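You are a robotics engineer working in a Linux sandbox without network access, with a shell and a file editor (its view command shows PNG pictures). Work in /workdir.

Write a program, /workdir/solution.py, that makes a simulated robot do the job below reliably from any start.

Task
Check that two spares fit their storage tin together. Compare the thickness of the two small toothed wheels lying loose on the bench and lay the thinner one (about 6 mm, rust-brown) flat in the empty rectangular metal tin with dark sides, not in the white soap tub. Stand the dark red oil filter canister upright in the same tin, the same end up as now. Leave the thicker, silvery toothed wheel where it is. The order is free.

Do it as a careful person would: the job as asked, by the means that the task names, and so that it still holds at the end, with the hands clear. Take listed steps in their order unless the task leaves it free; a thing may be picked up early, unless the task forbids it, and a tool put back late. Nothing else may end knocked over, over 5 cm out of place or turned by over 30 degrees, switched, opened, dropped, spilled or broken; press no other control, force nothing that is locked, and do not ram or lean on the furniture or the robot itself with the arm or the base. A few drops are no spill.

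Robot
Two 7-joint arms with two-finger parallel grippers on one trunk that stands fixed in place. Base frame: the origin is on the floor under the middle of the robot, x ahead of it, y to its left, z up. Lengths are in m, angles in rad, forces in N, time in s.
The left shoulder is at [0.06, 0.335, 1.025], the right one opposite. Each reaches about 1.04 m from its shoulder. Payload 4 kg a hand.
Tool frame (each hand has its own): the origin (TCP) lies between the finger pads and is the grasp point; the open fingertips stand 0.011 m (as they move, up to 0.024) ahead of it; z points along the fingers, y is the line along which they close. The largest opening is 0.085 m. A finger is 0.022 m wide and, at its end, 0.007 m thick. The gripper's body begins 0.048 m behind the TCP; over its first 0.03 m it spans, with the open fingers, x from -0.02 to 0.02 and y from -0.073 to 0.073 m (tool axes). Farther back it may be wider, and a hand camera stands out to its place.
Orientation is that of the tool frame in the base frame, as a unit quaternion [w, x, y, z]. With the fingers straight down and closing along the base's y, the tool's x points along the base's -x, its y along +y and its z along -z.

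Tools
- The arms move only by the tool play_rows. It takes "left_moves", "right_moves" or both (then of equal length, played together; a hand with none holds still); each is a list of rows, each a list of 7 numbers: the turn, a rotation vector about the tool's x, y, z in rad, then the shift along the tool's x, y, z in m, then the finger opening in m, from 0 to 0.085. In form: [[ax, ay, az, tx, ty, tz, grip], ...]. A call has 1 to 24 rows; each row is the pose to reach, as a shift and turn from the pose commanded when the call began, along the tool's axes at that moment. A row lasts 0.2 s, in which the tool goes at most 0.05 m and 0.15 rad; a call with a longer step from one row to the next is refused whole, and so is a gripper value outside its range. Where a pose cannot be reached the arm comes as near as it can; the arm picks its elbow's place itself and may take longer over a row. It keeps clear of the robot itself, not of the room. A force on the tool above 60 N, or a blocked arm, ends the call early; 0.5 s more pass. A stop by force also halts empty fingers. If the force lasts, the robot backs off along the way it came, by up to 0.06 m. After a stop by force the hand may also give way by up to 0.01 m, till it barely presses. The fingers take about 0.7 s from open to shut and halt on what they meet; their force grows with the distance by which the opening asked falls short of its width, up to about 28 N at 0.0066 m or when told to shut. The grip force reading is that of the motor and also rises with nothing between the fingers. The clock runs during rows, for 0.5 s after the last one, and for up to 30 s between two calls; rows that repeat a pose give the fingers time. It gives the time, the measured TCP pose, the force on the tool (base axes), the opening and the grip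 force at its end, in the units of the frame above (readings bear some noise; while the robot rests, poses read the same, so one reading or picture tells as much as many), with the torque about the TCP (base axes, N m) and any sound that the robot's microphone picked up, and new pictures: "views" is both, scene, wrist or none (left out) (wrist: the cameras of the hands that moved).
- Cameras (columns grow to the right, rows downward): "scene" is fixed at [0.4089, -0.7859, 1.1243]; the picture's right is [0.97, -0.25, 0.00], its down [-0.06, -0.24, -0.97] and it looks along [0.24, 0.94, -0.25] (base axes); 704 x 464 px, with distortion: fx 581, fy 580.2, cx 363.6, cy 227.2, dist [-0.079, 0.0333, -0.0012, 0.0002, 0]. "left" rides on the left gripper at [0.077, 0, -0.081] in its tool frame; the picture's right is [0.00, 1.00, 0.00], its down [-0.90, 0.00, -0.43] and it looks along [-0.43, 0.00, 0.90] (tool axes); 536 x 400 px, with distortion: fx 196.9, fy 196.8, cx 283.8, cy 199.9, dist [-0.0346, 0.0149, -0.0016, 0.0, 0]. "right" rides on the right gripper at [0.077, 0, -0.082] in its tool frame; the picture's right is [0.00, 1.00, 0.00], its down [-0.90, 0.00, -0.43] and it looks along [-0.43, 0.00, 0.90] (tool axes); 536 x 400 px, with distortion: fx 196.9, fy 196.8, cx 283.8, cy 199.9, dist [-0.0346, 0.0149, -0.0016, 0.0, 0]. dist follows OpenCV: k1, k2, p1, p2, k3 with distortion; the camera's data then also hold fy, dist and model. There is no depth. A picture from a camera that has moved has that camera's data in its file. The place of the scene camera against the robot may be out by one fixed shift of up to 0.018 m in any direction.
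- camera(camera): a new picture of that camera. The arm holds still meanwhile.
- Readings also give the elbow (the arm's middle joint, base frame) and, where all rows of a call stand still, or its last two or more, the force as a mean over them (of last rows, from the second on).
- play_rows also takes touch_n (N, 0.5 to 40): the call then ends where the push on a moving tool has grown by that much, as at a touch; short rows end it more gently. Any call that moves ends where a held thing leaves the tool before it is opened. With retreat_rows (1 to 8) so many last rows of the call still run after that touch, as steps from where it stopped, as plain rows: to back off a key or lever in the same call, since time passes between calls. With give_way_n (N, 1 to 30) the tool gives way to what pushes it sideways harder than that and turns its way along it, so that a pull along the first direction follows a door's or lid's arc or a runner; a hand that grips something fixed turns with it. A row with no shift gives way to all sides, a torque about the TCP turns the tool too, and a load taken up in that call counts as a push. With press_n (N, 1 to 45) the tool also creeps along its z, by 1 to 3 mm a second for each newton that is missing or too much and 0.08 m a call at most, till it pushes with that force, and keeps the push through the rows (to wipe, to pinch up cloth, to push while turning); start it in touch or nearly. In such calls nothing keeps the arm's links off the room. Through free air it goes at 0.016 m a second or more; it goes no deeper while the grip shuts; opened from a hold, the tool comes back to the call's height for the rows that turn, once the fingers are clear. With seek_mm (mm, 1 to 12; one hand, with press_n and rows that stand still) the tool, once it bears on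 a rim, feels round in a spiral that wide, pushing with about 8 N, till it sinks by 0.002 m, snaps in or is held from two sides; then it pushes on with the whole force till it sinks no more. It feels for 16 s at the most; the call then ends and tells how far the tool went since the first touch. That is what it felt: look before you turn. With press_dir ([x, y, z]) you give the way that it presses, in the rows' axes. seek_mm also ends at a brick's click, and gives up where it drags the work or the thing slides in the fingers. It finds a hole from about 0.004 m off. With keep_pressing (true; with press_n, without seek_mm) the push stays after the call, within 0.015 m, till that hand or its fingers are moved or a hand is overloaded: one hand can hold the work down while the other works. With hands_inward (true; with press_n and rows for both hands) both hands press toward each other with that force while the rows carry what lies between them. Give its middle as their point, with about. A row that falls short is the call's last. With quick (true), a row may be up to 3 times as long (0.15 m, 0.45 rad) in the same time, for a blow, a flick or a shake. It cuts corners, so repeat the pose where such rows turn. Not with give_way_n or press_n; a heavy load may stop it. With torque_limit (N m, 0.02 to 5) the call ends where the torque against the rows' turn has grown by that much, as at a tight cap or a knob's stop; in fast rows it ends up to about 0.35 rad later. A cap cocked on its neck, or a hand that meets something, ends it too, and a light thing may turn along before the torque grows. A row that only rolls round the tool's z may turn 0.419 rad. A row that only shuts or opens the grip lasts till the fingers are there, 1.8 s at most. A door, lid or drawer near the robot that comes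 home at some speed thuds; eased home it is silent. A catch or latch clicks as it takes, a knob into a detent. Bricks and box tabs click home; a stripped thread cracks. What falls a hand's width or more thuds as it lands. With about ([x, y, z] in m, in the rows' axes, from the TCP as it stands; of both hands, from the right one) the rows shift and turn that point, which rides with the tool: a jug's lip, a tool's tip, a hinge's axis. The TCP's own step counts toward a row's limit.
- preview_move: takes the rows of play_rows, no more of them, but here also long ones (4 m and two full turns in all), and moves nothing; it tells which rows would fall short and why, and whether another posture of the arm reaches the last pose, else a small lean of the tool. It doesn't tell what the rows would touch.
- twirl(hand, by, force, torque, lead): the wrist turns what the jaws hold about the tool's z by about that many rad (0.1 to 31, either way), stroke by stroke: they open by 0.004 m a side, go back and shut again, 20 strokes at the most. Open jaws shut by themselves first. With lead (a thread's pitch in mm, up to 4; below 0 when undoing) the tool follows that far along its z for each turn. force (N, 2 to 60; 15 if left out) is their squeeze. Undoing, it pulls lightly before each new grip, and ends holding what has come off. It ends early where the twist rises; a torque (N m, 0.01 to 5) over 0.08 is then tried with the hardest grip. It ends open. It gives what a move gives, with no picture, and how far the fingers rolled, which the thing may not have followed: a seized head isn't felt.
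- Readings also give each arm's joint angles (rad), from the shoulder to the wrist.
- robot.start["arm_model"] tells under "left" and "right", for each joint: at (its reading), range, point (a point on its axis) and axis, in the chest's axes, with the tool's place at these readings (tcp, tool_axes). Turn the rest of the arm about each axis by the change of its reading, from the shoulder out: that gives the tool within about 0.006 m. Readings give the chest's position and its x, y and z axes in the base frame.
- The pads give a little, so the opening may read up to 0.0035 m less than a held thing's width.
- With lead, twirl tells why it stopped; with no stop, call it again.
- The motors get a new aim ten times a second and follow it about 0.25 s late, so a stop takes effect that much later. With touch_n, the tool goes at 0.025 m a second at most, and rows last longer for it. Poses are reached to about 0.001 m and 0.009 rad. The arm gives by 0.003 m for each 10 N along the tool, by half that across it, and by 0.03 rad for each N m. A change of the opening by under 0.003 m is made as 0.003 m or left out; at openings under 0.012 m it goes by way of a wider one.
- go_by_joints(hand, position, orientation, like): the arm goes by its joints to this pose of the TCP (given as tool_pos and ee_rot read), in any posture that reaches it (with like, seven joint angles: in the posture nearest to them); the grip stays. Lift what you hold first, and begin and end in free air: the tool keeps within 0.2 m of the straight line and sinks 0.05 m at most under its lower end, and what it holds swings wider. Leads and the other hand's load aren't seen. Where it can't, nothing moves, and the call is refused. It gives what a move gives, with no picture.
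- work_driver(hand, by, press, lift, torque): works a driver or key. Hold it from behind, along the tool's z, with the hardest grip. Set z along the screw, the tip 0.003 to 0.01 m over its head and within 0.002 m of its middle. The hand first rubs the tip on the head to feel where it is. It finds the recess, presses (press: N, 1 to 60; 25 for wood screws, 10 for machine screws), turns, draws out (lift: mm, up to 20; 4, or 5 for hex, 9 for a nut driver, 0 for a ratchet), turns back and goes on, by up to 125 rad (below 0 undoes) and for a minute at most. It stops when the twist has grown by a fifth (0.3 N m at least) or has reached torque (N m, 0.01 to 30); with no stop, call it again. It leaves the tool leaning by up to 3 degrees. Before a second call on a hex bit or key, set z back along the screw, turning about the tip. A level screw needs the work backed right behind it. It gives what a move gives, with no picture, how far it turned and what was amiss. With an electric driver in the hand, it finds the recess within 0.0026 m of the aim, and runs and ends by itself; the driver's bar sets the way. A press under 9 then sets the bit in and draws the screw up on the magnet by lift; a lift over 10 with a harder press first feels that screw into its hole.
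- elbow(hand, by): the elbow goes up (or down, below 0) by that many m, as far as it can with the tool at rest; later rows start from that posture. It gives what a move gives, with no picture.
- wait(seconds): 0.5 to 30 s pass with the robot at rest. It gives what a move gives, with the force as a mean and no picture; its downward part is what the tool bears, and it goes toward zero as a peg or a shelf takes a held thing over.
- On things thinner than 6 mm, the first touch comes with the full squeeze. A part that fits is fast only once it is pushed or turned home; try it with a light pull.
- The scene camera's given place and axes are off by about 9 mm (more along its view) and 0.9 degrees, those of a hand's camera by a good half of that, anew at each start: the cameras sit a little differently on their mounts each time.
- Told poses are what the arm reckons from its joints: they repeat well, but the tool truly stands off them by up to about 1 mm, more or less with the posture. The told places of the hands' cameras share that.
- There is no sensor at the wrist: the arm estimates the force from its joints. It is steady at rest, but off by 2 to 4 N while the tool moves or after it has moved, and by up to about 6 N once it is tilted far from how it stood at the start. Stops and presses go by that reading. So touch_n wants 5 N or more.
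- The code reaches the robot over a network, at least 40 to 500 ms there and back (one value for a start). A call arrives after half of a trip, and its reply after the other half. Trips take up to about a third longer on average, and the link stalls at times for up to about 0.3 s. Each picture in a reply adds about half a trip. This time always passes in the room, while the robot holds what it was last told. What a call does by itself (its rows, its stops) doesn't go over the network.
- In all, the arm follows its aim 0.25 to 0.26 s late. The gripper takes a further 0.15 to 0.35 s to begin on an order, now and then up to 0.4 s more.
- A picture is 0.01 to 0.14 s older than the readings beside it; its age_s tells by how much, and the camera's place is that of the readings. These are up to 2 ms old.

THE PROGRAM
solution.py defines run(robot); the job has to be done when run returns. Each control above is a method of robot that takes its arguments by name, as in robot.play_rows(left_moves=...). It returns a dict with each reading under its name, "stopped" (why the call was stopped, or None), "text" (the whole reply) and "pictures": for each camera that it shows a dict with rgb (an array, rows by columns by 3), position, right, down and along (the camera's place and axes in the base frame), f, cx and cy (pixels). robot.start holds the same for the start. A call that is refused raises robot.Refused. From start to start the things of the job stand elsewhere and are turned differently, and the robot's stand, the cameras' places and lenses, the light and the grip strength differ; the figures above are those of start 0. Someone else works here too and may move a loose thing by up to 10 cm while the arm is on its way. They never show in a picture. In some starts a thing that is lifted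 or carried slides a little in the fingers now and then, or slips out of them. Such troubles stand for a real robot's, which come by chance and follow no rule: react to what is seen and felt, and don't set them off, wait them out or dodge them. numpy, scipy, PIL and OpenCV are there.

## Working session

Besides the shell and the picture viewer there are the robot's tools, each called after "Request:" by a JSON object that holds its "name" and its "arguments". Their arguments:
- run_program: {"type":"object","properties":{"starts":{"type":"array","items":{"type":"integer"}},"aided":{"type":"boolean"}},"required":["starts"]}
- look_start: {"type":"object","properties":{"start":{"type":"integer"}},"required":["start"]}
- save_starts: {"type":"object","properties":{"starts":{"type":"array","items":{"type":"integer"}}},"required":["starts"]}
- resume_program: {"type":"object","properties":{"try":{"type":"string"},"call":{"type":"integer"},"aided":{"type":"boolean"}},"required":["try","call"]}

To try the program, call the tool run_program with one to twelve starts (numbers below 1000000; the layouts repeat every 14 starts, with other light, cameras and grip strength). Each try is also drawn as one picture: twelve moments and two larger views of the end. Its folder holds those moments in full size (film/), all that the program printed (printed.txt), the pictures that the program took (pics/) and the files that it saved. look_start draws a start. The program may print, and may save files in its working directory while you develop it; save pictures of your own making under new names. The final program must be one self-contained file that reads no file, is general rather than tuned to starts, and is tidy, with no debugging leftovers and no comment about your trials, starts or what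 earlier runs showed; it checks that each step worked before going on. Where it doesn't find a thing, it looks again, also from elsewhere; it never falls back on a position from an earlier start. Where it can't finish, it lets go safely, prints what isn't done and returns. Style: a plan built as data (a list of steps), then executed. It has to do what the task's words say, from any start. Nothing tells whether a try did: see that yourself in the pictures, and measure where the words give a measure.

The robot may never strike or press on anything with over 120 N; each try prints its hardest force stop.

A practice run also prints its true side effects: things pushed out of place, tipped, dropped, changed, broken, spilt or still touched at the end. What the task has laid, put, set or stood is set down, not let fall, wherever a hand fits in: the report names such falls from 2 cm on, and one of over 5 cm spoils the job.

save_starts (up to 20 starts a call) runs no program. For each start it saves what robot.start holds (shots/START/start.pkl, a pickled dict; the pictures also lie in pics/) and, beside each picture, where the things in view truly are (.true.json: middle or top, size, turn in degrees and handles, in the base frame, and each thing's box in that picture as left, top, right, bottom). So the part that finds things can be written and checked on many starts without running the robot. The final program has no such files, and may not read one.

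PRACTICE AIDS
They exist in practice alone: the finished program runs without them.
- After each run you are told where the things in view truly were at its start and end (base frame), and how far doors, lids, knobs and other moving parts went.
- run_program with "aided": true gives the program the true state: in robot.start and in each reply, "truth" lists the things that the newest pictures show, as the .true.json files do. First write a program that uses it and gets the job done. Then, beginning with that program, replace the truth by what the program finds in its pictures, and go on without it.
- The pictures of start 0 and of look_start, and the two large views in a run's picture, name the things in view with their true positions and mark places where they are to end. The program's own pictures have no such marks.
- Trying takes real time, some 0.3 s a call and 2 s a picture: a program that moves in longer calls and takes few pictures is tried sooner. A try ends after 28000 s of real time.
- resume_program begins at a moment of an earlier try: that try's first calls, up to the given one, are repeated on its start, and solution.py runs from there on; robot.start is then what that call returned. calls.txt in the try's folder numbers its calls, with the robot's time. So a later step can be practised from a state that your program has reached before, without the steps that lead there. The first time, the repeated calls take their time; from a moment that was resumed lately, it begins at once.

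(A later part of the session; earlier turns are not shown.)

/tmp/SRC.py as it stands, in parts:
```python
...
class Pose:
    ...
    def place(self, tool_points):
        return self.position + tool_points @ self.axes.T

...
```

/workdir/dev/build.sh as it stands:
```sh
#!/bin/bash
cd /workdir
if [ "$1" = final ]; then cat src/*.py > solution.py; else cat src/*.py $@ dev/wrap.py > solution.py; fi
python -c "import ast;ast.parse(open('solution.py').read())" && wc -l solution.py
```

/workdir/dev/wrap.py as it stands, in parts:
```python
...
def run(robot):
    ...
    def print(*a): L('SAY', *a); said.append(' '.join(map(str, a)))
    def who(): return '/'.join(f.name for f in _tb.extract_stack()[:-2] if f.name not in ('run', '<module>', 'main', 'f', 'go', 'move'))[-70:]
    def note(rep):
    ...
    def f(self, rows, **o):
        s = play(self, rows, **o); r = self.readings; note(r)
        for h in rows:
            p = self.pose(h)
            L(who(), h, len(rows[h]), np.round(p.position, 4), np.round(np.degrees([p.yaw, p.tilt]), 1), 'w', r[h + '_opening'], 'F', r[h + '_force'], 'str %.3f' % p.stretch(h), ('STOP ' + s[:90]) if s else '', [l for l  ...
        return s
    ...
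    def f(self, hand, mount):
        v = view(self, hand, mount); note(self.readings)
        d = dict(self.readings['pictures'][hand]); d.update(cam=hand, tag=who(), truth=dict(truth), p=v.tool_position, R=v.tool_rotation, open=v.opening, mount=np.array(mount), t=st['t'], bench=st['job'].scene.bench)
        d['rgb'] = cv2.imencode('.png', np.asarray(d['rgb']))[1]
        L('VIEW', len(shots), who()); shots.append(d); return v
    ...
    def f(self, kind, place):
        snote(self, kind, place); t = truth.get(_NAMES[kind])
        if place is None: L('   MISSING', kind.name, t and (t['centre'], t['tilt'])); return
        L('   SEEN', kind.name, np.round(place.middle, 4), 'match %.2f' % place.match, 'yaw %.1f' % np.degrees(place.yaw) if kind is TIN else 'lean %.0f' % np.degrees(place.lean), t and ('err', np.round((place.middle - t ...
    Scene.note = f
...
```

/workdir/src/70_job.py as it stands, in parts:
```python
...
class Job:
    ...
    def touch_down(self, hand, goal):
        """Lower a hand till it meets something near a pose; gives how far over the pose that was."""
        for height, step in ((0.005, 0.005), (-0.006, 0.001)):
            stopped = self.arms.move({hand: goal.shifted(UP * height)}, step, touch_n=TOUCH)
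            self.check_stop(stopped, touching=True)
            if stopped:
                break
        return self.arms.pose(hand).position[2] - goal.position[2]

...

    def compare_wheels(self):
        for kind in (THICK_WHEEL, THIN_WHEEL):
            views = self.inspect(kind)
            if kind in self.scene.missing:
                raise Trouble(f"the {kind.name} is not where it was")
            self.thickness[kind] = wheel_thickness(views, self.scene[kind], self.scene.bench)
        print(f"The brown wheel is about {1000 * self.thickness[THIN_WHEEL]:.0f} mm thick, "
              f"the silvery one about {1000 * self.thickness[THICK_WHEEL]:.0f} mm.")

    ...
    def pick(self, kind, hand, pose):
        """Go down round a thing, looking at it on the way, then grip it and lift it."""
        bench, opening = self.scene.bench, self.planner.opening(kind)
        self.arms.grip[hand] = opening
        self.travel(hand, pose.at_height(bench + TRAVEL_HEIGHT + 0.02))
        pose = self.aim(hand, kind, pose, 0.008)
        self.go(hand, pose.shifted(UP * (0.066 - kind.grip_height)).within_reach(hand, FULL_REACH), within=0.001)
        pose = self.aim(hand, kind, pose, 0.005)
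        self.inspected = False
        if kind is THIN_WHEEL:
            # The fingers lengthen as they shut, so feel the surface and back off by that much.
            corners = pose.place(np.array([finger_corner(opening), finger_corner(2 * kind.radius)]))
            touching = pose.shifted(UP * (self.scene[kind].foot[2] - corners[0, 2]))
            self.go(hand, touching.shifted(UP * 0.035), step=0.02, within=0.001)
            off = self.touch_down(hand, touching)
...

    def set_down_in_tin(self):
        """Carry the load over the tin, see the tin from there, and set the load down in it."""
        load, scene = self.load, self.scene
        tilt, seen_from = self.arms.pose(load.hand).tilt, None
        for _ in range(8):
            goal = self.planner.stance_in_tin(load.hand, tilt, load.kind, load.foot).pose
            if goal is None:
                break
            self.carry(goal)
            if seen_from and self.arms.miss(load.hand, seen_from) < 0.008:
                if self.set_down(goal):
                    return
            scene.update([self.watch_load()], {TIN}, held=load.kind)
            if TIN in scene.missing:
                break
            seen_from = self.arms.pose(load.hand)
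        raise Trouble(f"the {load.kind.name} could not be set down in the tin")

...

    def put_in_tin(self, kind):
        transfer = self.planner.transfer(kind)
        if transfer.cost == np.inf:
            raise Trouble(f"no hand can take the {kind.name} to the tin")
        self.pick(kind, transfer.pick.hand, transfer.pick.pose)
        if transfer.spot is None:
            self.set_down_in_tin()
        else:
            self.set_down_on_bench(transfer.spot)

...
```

Request:
{"name": "run_program", "arguments": {"starts": [1,13], "aided": true}}

```text
start 1: the program ran to its end; ended at 144 s after 77 calls; force stops 0; side effects: none; picture: runs/010_start1/film.png
truly, at the start (base frame, m): old sprocket middle [0.632, -0.217, 0.803], turned -34.0 degrees; bolt tray top [0.757, 0.074, 0.804], turned -83.0 degrees; used oil filter middle [0.627, 0.304, 0.828], turned 11.0 degrees
truly, at the end (base frame, m): old sprocket middle [0.768, 0.091, 0.807], turned 8.0 degrees; bolt tray top [0.757, 0.074, 0.804], turned -83.0 degrees; used oil filter middle [0.748, 0.045, 0.832], turned -10.0 degrees
truly, parts that move: fourteenth length of the rear tyre bead turns from 0 (shut) to 85 (open) degrees: -0 at the start, -0 to -0 on the way, -0 at the end; thirteenth length of the rear tyre bead turns from 0 (shut) to 85 (open) degrees: -0 at the start, -0 to -0 on the way, -0 at the end; fifteenth length of the rear tyre bead turns from 0 (shut) to 85 (open) degrees: -0 at the start, -0 to -0 on the way, -0 at the end; left bench drawer slides from 0 (shut) to 330 (open) mm: 0 at the start, 0 to 0 on the way, 0 at the end; sixteenth length of the rear tyre bead turns from 0 (shut) to 85 (open) degrees: -0 at the start, -0 to -0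 on the way, -0 at the end; twelfth length of the rear tyre bead turns from 0 (shut) to 85 (open) degrees: -0 at the start, -0 to -0 on the way, -0 at the end; right bench drawer slides from 0 (shut) to 330 (open) mm: 0 at the start, 0 to 0 on the way, 0 at the end
t=144 views=30  6/12 mm. DONE

start 13: the program ran to its end; ended at 170 s after 118 calls; force stops 0; side effects: none; picture: runs/010_start13/film.png
truly, at the start (base frame, m): old sprocket middle [0.72, -0.342, 0.803], turned -111.0 degrees; bolt tray top [0.677, 0.04, 0.804], turned -6.0 degrees; used oil filter middle [0.682, 0.228, 0.828], turned -33.0 degrees; tin of bolts middle [0.677, 0.04, 0.814], turned -6.0 degrees; gear wheel middle [0.7, -0.07, 0.806], turned -90.0 degrees
truly, at the end (base frame, m): old sprocket middle [0.656, 0.043, 0.807], turned -70.0 degrees; bolt tray top [0.677, 0.04, 0.804], turned -6.0 degrees; used oil filter middle [0.706, 0.049, 0.832], turned -49.0 degrees
truly, parts that move: fourteenth length of the rear tyre bead turns from 0 (shut) to 85 (open) degrees: -0 at the start, -0 to -0 on the way, -0 at the end; left bench drawer slides from 0 (shut) to 330 (open) mm: 0 at the start, 0 to 0 on the way, 0 at the end; twelfth length of the rear tyre bead turns from 0 (shut) to 85 (open) degrees: -0 at the start, -0 to -0 on the way, -0 at the end; thirteenth length of the rear tyre bead turns from 0 (shut) to 85 (open) degrees: -0 at the start, -0 to -0 on the way, -0 at the end; right bench drawer slides from 0 (shut) to 330 (open) mm: 0 at the start, 0 to 0 on the way, 0 at the end
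t=170 views=43  7/12 mm. W slipped. W slipped. DONE
```

```bash
cd /workdir; cut -c1-210 runs/010_start13/log.txt | sed 's/put_in_tin/pit/; s/set_down_in_tin/sdt/; s/compare_wheels/cmp/' | sed -n '1,135p'
```

```text
   3.4 _run_module_as_main/_run_code/turn_cameras_outward left 12 [0.4366 0.1458 1.0481] [ 0.3 -0.1] w 0.0851 F [-0.9, 0.1, 0.8] str 0.537  []
   3.4 _run_module_as_main/_run_code/turn_cameras_outward right 12 [ 0.3002 -0.5786  1.1342] [0.1 0.1] w 0.0851 F [0.8, 0.1, -0.2] str 0.540  []
   7.1 _run_module_as_main/_run_code/find_things/survey left 16 [0.6797 0.2183 1.0252] [-0.1 22. ] w 0.0851 F [0.0, -2.9, 1.1] str 0.591  []
   7.1 _run_module_as_main/_run_code/find_things/survey right 16 [ 0.6798 -0.2198  1.0246] [-0.2 21.7] w 0.0851 F [1.1, -1.6, -0.5] str 0.593  []
   7.1 VIEW 0 _run_module_as_main/_run_code/find_things/survey/view
   7.1 VIEW 1 _run_module_as_main/_run_code/find_things/survey/view
   9.7 _run_module_as_main/_run_code/find_things/survey left 9 [0.7386 0.2886 0.9637] [45.1 12.1] w 0.0851 F [0.2, -1.2, 1.2] str 0.684  []
   9.7 _run_module_as_main/_run_code/find_things/survey right 9 [ 0.7388 -0.1914  0.9631] [45.3 12.1] w 0.0851 F [-0.4, -0.2, 0.9] str 0.685  []
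   9.7 VIEW 2 _run_module_as_main/_run_code/find_things/survey/view
   9.7 VIEW 3 _run_module_as_main/_run_code/find_things/survey/view
  13.3 _run_module_as_main/_run_code/find_things/survey left 10 [0.7665 0.2199 0.9293] [ 0.3 36.1] w 0.0851 F [-1.1, -0.4, -0.8] str 0.559  []
  13.3 _run_module_as_main/_run_code/find_things/survey right 10 [ 0.7663 -0.2198  0.9295] [ 0.  36.3] w 0.0851 F [-0.3, 0.8, -0.5] str 0.558  []
  13.3 VIEW 4 _run_module_as_main/_run_code/find_things/survey/view
  13.3 VIEW 5 _run_module_as_main/_run_code/find_things/survey/view
  16.8 _run_module_as_main/_run_code/find_things/survey left 10 [0.743  0.1874 0.9601] [-45.7  16.5] w 0.0851 F [-1.2, -1.1, 0.5] str 0.669  []
  16.8 _run_module_as_main/_run_code/find_things/survey right 10 [ 0.7445 -0.2939  0.9596] [-45.1  16.1] w 0.0851 F [1.6, -1.3, -0.2] str 0.673  []
  16.8 VIEW 6 _run_module_as_main/_run_code/find_things/survey/view
  16.8 VIEW 7 _run_module_as_main/_run_code/find_things/survey/view
  16.8    SEEN tin [0.6782 0.0414 0.8143] match 0.61 yaw 173.4 ('err', array([1.2, 1.4, 0.3]), 0)
  16.8    SEEN oil filter [0.6832 0.229  0.8278] match 0.89 lean 0 ('err', array([ 1.2,  1. , -0.2]), 0)
  16.8    SEEN thick wheel [ 0.7011 -0.0685  0.8058] match 0.75 lean 0 ('err', array([ 1.1,  1.5, -0.2]), 0)
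  16.8    SEEN thin wheel [ 0.7208 -0.3423  0.8028] match 0.78 lean 0 ('err', array([ 0.8, -0.3, -0.2]), 0)
  28.2 _run_module_as_main/_run_code/cmp/inspect/views_of/travel left 13 [0.4502 0.4489 1.0512] [ 0.2 19.8] w 0.0851 F [1.2, -1.1, 1.6] str 0.442  []
  31.4 _run_module_as_main/_run_code/cmp/inspect/views_of/travel right 13 [ 0.6686 -0.1464  0.9239] [22.3 35.6] w 0.0851 F [-1.2, -1.4, -1.9] str 0.482  []
  31.4 VIEW 8 _run_module_as_main/_run_code/cmp/inspect/views_of/view
  33.0 _run_module_as_main/_run_code/cmp/inspect/views_of/travel right 5 [ 0.6224 -0.0364  0.9234] [22.6 35.5] w 0.0851 F [-1.6, -1.5, -0.4] str 0.482  []
  33.0 VIEW 9 _run_module_as_main/_run_code/cmp/inspect/views_of/view
  33.0    SEEN thick wheel [ 0.7013 -0.0694  0.8058] match 0.71 lean 0 ('err', array([ 1.3,  0.6, -0.2]), 0)
  36.2 _run_module_as_main/_run_code/cmp/inspect/views_of/travel right 12 [ 0.6614 -0.4022  0.9223] [-0.3 35.2] w 0.0851 F [-1.1, 0.9, -0.6] str 0.454  []
  36.2 VIEW 10 _run_module_as_main/_run_code/cmp/inspect/views_of/view
  38.1 _run_module_as_main/_run_code/cmp/inspect/views_of/travel right 6 [ 0.6616 -0.2812  0.9232] [-0.7 35.5] w 0.0851 F [1.2, -0.4, -0.8] str 0.451  []
  38.1 VIEW 11 _run_module_as_main/_run_code/cmp/inspect/views_of/view
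  38.1    SEEN thin wheel [ 0.7207 -0.342   0.8028] match 0.72 lean 0 ('err', array([ 0.7, -0. , -0.2]), 0)
  38.1 SAY The brown wheel is about 7 mm thick, the silvery one about 12 mm.
  41.5 _run_module_as_main/_run_code/pit/pick/travel right 8 [ 0.7204 -0.3425  0.9491] [-0.7  0.2] w 0.0585 F [0.2, -0.8, -0.6] str 0.699  []
  41.5 VIEW 12 _run_module_as_main/_run_code/pit/pick/aim/view
  41.5    SEEN thin wheel [ 0.7218 -0.342   0.8028] match 0.70 lean 0 ('err', array([ 1.8,  0. , -0.2]), 0)
  43.0 _run_module_as_main/_run_code/pit/pick right 4 [ 0.7217 -0.3423  0.8878] [-0.8  0. ] w 0.0585 F [1.2, -0.9, 1.3] str 0.684  []
  43.0 VIEW 13 _run_module_as_main/_run_code/pit/pick/aim/view
  43.0    SEEN thin wheel [ 0.7216 -0.3423  0.8028] match 0.75 lean 0 ('err', array([ 1.6, -0.3, -0.2]), 0)
  44.4 _run_module_as_main/_run_code/pit/pick right 4 [ 0.7213 -0.3426  0.8547] [-0.7 -0.2] w 0.0585 F [0.5, -1.0, -1.1] str 0.677  []
  46.8 _run_module_as_main/_run_code/pit/pick/touch_down right 9 [ 0.7221 -0.3422  0.8243] [-0.7  0.1] w 0.0585 F [0.3, 1.9, 1.1] str 0.670  []
  50.0 _run_module_as_main/_run_code/pit/pick/touch_down right 13 [ 0.7218 -0.3415  0.8189] [-0.3  0.1] w 0.0589 F [1.0, 1.0, 6.1] str 0.669  []
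  51.1 _run_module_as_main/_run_code/pit/pick right 3 [ 0.7219 -0.3416  0.819 ] [-0.7  0.2] w 0.0589 F [0.9, 1.8, 4.2] str 0.669  []
  52.3 _run_module_as_main/_run_code/pit/pick right 3 [ 0.7213 -0.3428  0.8191] [-0.7 -0.2] w 0.0585 F [1.7, 1.2, 2.2] str 0.671  []
  53.4 _run_module_as_main/_run_code/pit/pick right 3 [ 0.7213 -0.3427  0.8199] [-0.7 -0.2] w 0.0585 F [1.1, 0.1, 0.7] str 0.671  []
  53.4 VIEW 14 _run_module_as_main/_run_code/pit/pick/aim/view
  53.4    SEEN thin wheel [ 0.7223 -0.3422  0.8028] match 0.73 lean 0 ('err', array([ 2.3, -0.2, -0.2]), 0)
  54.9 _run_module_as_main/_run_code/pit/pick/set_grip right 2 [ 0.7219 -0.3425  0.8212] [-0.7 -0.2] w 0.0475 F [0.9, 0.1, 1.8] str 0.672  []
  54.9 VIEW 15 _run_module_as_main/_run_code/pit/pick/watch_load/view
  57.0 _run_module_as_main/_run_code/pit/pick right 7 [ 0.7212 -0.3435  0.8615] [-0.7 -0.2] w 0.0475 F [0.6, -2.2, -0.5] str 0.678  []
  57.0 VIEW 16 _run_module_as_main/_run_code/pit/pick/watch_load/view
  59.0 _run_module_as_main/_run_code/pit/sdt/carry right 12 [ 0.6966 -0.2466  0.8618] [ 7.8 -0.1] w 0.0388 F [0.9, 0.8, -1.1] str 0.660 STOP stopped in row 6 (right hand): the held thing left
  60.3 /_run_code/pit/sdt/carry/check_stop/let_go/set_grip right 2 [ 0.6967 -0.247   0.8618] [ 7.8 -0.1] w 0.0509 F [0.6, -1.2, -1.5] str 0.660  []
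  61.9 main/_run_code/pit/sdt/carry/check_stop/let_go/rise right 5 [ 0.6965 -0.2468  0.9298] [ 7.8 -0.1] w 0.0509 F [-0.9, -0.5, -2.1] str 0.678  []
  61.9 SAY Trying to lay the thin wheel flat in the tin: the thin wheel slipped out of the fingers.
  64.2 _run_module_as_main/_run_code/find_things/inspect/views_of/travel right 8 [ 0.6459 -0.3142  0.9236] [ 7.7 35.3] w 0.0851 F [-0.1, -1.1, -0.4] str 0.436  []
  64.2 VIEW 17 _run_module_as_main/_run_code/find_things/inspect/views_of/view
  65.8 _run_module_as_main/_run_code/find_things/inspect/views_of/travel right 5 [ 0.6291 -0.1948  0.9235] [ 8.3 35.5] w 0.0851 F [0.5, -0.8, -0.1] str 0.435  []
  65.8 VIEW 18 _run_module_as_main/_run_code/find_things/inspect/views_of/view
  65.8    SEEN thin wheel [ 0.706  -0.2836  0.8028] match 0.71 lean 0 ('err', array([ 1. , -0.6, -0.2]), 0)
  69.4 _run_module_as_main/_run_code/pit/pick/travel right 8 [ 0.7049 -0.284   0.9492] [4.4 0.5] w 0.0585 F [-0.4, 0.4, 0.5] str 0.686  []
  69.4 VIEW 19 _run_module_as_main/_run_code/pit/pick/aim/view
  69.4    SEEN thin wheel [ 0.7062 -0.2835  0.8028] match 0.72 lean 0 ('err', array([ 1.2, -0.5, -0.2]), 0)
  70.8 _run_module_as_main/_run_code/pit/pick right 4 [ 0.7066 -0.2842  0.8882] [ 4.8 -0.2] w 0.0585 F [0.9, 0.3, -1.0] str 0.672  []
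  72.0 _run_module_as_main/_run_code/pit/pick right 3 [ 0.7057 -0.2831  0.8872] [ 4.2 -0. ] w 0.0585 F [0.4, -0.1, -0.4] str 0.670  []
  72.0 VIEW 20 _run_module_as_main/_run_code/pit/pick/aim/view
  72.0    SEEN thin wheel [ 0.7064 -0.2833  0.8028] match 0.75 lean 0 ('err', array([ 1.4, -0.3, -0.2]), 0)
  73.5 _run_module_as_main/_run_code/pit/pick right 4 [ 0.7064 -0.2829  0.854 ] [ 4.7 -0.2] w 0.0585 F [1.0, -0.5, 1.3] str 0.664  []
  75.7 _run_module_as_main/_run_code/pit/pick/touch_down right 8 [ 0.707  -0.2837  0.8244] [ 4.7 -0. ] w 0.0585 F [0.6, -0.4, 1.6] str 0.658  []
  78.8 _run_module_as_main/_run_code/pit/pick/touch_down right 14 [ 0.7068 -0.2829  0.8192] [4.4 0.1] w 0.0585 F [0.4, -2.2, 1.9] str 0.656 STOP stopped in row 13 (right hand): the force on the tool chan
  79.9 _run_module_as_main/_run_code/pit/pick right 3 [ 0.7067 -0.2827  0.8214] [4.4 0.2] w 0.0585 F [0.7, -0.5, -1.3] str 0.656  []
  79.9 VIEW 21 _run_module_as_main/_run_code/pit/pick/aim/view
  79.9    SEEN thin wheel [ 0.7069 -0.283   0.8028] match 0.74 lean 0 ('err', array([ 1.9,  0. , -0.2]), 0)
  81.6 _run_module_as_main/_run_code/pit/pick/set_grip right 2 [ 0.7067 -0.2829  0.8215] [4.4 0.2] w 0.0467 F [0.1, 0.9, -0.7] str 0.656  []
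  81.6 VIEW 22 _run_module_as_main/_run_code/pit/pick/watch_load/view
  83.5 _run_module_as_main/_run_code/pit/pick right 7 [ 0.707  -0.2837  0.8625] [4.4 0.2] w 0.0384 F [-0.6, 0.4, -0.6] str 0.664 STOP stopped in row 7 (right hand): the held thing left the tool; the comm
  84.9 un_module_as_main/_run_code/pit/pick/check_stop/let_go/set_grip right 2 [ 0.707  -0.2837  0.8625] [4.4 0.2] w 0.0513 F [-0.7, 0.4, -0.6] str 0.664  []
  86.4 _run_module_as_main/_run_code/pit/pick/check_stop/let_go/rise right 5 [ 0.7068 -0.2836  0.9297] [4.4 0.2] w 0.0513 F [1.7, -2.1, 0.5] str 0.682  []
  86.4 SAY Trying to lay the thin wheel flat in the tin: the thin wheel slipped out of the fingers.
  88.7 _run_module_as_main/_run_code/find_things/inspect/views_of/travel right 8 [ 0.652  -0.3481  0.924 ] [ 4.5 35.5] w 0.0851 F [0.7, -1.2, -1.4] str 0.440  []
  88.7 VIEW 23 _run_module_as_main/_run_code/find_things/inspect/views_of/view
  90.3 _run_module_as_main/_run_code/find_things/inspect/views_of/travel right 5 [ 0.6426 -0.2287  0.9233] [ 4.5 35.5] w 0.0851 F [0.7, 0.1, -0.6] str 0.440  []
  90.3 VIEW 24 _run_module_as_main/_run_code/find_things/inspect/views_of/view
  90.3    SEEN thin wheel [ 0.7051 -0.2828  0.8028] match 0.71 lean 0 ('err', array([ 1.1,  0.2, -0.2]), 0)
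  93.7 _run_module_as_main/_run_code/pit/pick/travel right 8 [ 0.7052 -0.2831  0.9484] [ 4.9 -0.1] w 0.0585 F [0.3, -2.2, -0.4] str 0.688  []
  93.7 VIEW 25 _run_module_as_main/_run_code/pit/pick/aim/view
  93.7    SEEN thin wheel [ 0.7057 -0.2826  0.8028] match 0.73 lean 0 ('err', array([ 1.7,  0.4, -0.2]), 0)
  95.2 _run_module_as_main/_run_code/pit/pick right 4 [ 0.7056 -0.2824  0.8878] [ 4.4 -0.1] w 0.0585 F [0.2, 0.6, -0.4] str 0.671  []
  95.2 VIEW 26 _run_module_as_main/_run_code/pit/pick/aim/view
  95.2    SEEN thin wheel [ 0.7059 -0.2827  0.8028] match 0.76 lean 0 ('err', array([ 1.9,  0.3, -0.2]), 0)
  96.8 _run_module_as_main/_run_code/pit/pick right 4 [ 0.7064 -0.2833  0.8547] [4.4 0.1] w 0.0585 F [0.5, 0.5, 0.0] str 0.663  []
  99.1 _run_module_as_main/_run_code/pit/pick/touch_down right 9 [ 0.7059 -0.2824  0.8249] [4.9 0. ] w 0.0585 F [-0.5, -0.3, -1.2] str 0.657  []
 101.6 _run_module_as_main/_run_code/pit/pick/touch_down right 14 [ 0.7063 -0.2822  0.8193] [4.9 0.1] w 0.0585 F [1.8, -0.7, 1.9] str 0.656 STOP stopped in row 10 (right hand): the force on the tool chan
 102.8 _run_module_as_main/_run_code/pit/pick right 3 [ 0.7055 -0.2826  0.8218] [4.4 0. ] w 0.0585 F [1.4, -1.7, -1.0] str 0.656  []
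 102.8 VIEW 27 _run_module_as_main/_run_code/pit/pick/aim/view
 102.8    SEEN thin wheel [ 0.7064 -0.2826  0.8028] match 0.73 lean 0 ('err', array([ 2.4,  0.4, -0.2]), 0)
 104.5 _run_module_as_main/_run_code/pit/pick/set_grip right 2 [ 0.7055 -0.2827  0.8217] [4.4 0. ] w 0.0467 F [1.3, -1.7, -1.2] str 0.656  []
 104.5 VIEW 28 _run_module_as_main/_run_code/pit/pick/watch_load/view
 106.6 _run_module_as_main/_run_code/pit/pick right 7 [ 0.7057 -0.2825  0.8625] [4.5 0.1] w 0.0467 F [1.8, -1.1, -1.6] str 0.664  []
 106.6 VIEW 29 _run_module_as_main/_run_code/pit/pick/watch_load/view
 109.6 _run_module_as_main/_run_code/pit/sdt/carry right 11 [ 0.6652 -0.1215  0.863 ] [18.3 -0.1] w 0.0467 F [-1.0, 0.6, -0.3] str 0.659  []
 112.4 _run_module_as_main/_run_code/pit/sdt/carry right 11 [0.656  0.0447 0.8629] [32.3  0.4] w 0.0467 F [0.3, -0.5, -3.5] str 0.720  []
 112.4 VIEW 30 un_module_as_main/_run_code/pit/sdt/watch_load/view
 112.4    SEEN tin [0.6788 0.0406 0.8143] match 0.73 yaw 173.4 ('err', array([1.8, 0.6, 0.3]), 0)
 114.2 _run_module_as_main/_run_code/pit/sdt/carry right 3 [0.6582 0.0431 0.8635] [32.8 -0.1] w 0.0467 F [-0.8, -0.7, -0.6] str 0.724  []
 115.4 _run_module_as_main/_run_code/pit/sdt/carry right 3 [0.657  0.0434 0.8623] [32.3 -0.1] w 0.0467 F [0.9, -0.5, -0.6] str 0.722  []
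 117.8 odule_as_main/_run_code/pit/sdt/set_down/touch_down right 9 [0.6573 0.0437 0.831 ] [32.3  0.4] w 0.0467 F [0.6, -2.0, -1.1] str 0.715  []
 119.8 odule_as_main/_run_code/pit/sdt/set_down/touch_down right 14 [0.6574 0.044  0.8276] [32.3  0.4] w 0.0467 F [0.5, 1.5, 0.6] str 0.714 STOP stopped in row 8 (right hand): the force on th
 121.4 _as_main/_run_code/pit/sdt/set_down/let_go/set_grip right 2 [0.6569 0.0439 0.8275] [32.3  0.4] w 0.0513 F [0.3, 1.8, -1.1] str 0.714  []
 123.4 dule_as_main/_run_code/pit/sdt/set_down/let_go/rise right 7 [0.6572 0.0441 0.8697] [32.3  0.4] w 0.0513 F [-0.1, -0.5, -1.3] str 0.722  []
 124.9 dule_as_main/_run_code/pit/sdt/set_down/let_go/rise right 5 [0.6538 0.0419 0.9303] [32.3  0.4] w 0.0513 F [-0.3, -0.7, 0.0] str 0.734  []
 127.5 _run_module_as_main/_run_code/find_things/inspect/views_of/travel right 8 [ 0.6394 -0.039   0.9233] [32.7 35.1] w 0.0851 F [-0.5, -0.9, -1.3] str 0.497  []
 127.5 VIEW 31 _run_module_as_main/_run_code/find_things/inspect/views_of/view
 129.4 _run_module_as_main/_run_code/find_things/inspect/views_of/travel right 6 [0.5759 0.0624 0.9236] [32.3 35.6] w 0.0851 F [-0.5, -1.7, -1.3] str 0.495  []
 129.4 VIEW 32 _run_module_as_main/_run_code/find_things/inspect/views_of/view
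 129.4    SEEN tin [0.6786 0.0405 0.8143] match 0.37 yaw 173.4 ('err', array([1.6, 0.5, 0.3]), 0)
 129.4    SEEN thin wheel [0.6568 0.0439 0.8068] match 0.75 lean 0 ('err', array([ 0.8,  0.9, -0.2]), 0)
 134.0 _run_module_as_main/_run_code/pit/pick/travel right 16 [ 0.4486 -0.4499  1.048 ] [-0.3 20.3] w 0.0851 F [-1.2, -0.6, -1.2] str 0.436  []
 137.0 _run_module_as_main/_run_code/pit/pick/travel left 11 [0.681  0.2295 0.9492] [-9.8  6. ] w 0.0665 F [-1.0, 0.0, 0.5] str 0.641  []
 137.0 VIEW 33 _run_module_as_main/_run_code/pit/pick/aim/view
 137.0    SEEN oil filter [0.6836 0.2288 0.8278] match 0.87 lean 0 ('err', array([ 1.6,  0.8, -0.2]), 0)
 138.5 _run_module_as_main/_run_code/pit/pick left 4 [0.6809 0.2285 0.8889] [-9.8  6. ] w 0.0665 F [-1.4, -0.7, 0.8] str 0.622  []
 139.7 _run_module_as_main/_run_code/pit/pick left 3 [0.6813 0.229  0.8879] [-9.4  6.1] w 0.0665 F [-1.2, -0.3, 0.6] str 0.621  []
 139.7 VIEW 34 _run_module_as_main/_run_code/pit/pick/aim/view
 139.7    SEEN oil filter [0.6836 0.2286 0.8278] match 0.88 lean 0 ('err', array([ 1.6,  0.6, -0.2]), 0)
 142.4 _run_module_as_main/_run_code/pit/pick left 10 [0.6812 0.23   0.8512] [-9.9  6. ] w 0.0665 F [-0.9, -1.3, 0.9] str 0.613  []
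 142.4 VIEW 35 _run_module_as_main/_run_code/pit/pick/aim/view
 142.4    SEEN oil filter [0.684  0.2283 0.8278] match 0.89 lean 0 ('err', array([ 2. ,  0.3, -0.2]), 0)
 144.6 _run_module_as_main/_run_code/pit/pick/set_grip left 2 [0.6811 0.2299 0.8514] [-9.9  6.1] w 0.0471 F [-1.4, -1.3, 0.7] str 0.612  []
 144.6 VIEW 36 _run_module_as_main/_run_code/pit/pick/watch_load/view
 146.6 _run_module_as_main/_run_code/pit/pick left 7 [0.6814 0.2299 0.8923] [-9.9  6. ] w 0.0471 F [0.3, -2.2, -0.6] str 0.623  []
 146.6 VIEW 37 _run_module_as_main/_run_code/pit/pick/watch_load/view
 149.8 _run_module_as_main/_run_code/pit/sdt/carry left 12 [0.7061 0.0494 0.8925] [-24.4   6.1] w 0.0467 F [-0.2, -2.1, -0.4] str 0.696  []
 149.8 VIEW 38 un_module_as_main/_run_code/pit/sdt/watch_load/view
```

View /workdir/runs/010_start13/film.png

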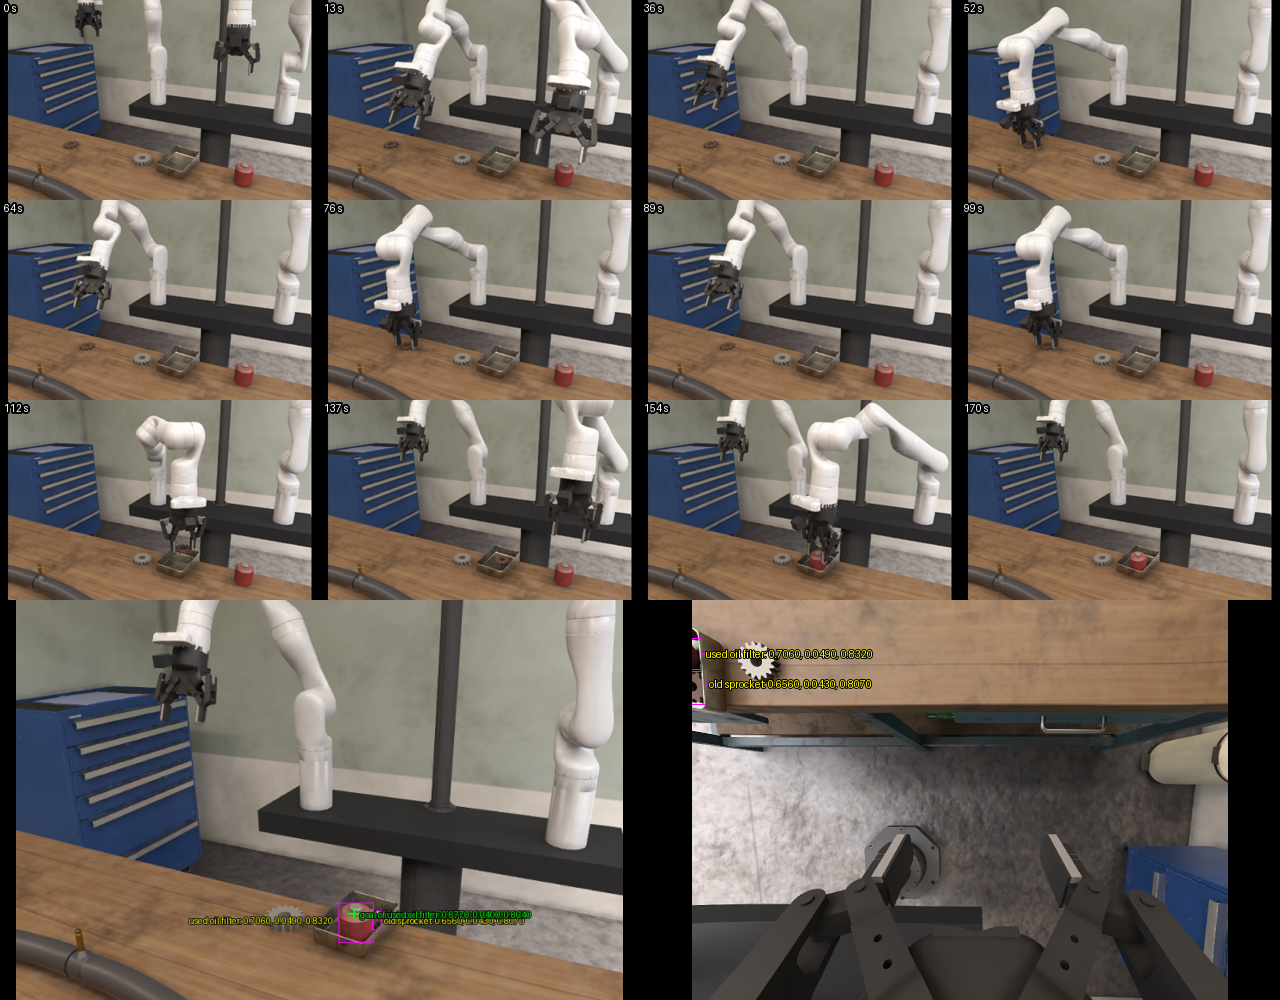

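```bash
cd /workdir; sed -i 's/((0.005, 0.005), (-0.006, 0.001))/((0.005, 0.005), (-0.012, 0.001))/; s/within=0.001)/within=0.0015)/' src/70_job.py
python - <<'E'
s=open('dev/wrap.py').read()
s=s.replace("if f.name not in ('run', '<module>', 'main', 'f', 'go', 'move'))[-70:]","if f.name not in ('run', '<module>', 'main', 'f', 'go', 'move', '_run_module_as_main', '_run_code', 'put_in_tin', 'view', 'check_stop', 'find_things', 'views_of'))[-40:]")
s=s.replace("('STOP ' + s[:90]) if s else '', [l for l in r['text'].splitlines() if 'sound' in l or 'short' in l])","('STOP ' + s[11:18] + s[30:70]) if s else '', *[l for l in r['text'].splitlines() if 'sound' in l or 'short' in l])")
s=s.replace("t and ('err', np.round((place.middle - t['centre']) * 1000, 1), t['tilt']))","*(('err', np.round((place.middle - t['centre']) * 1000, 1), t['tilt']) if t else ()))")
open('dev/wrap.py','w').write(s)
E
dev/build.sh
```

```text
1452 solution.py
```

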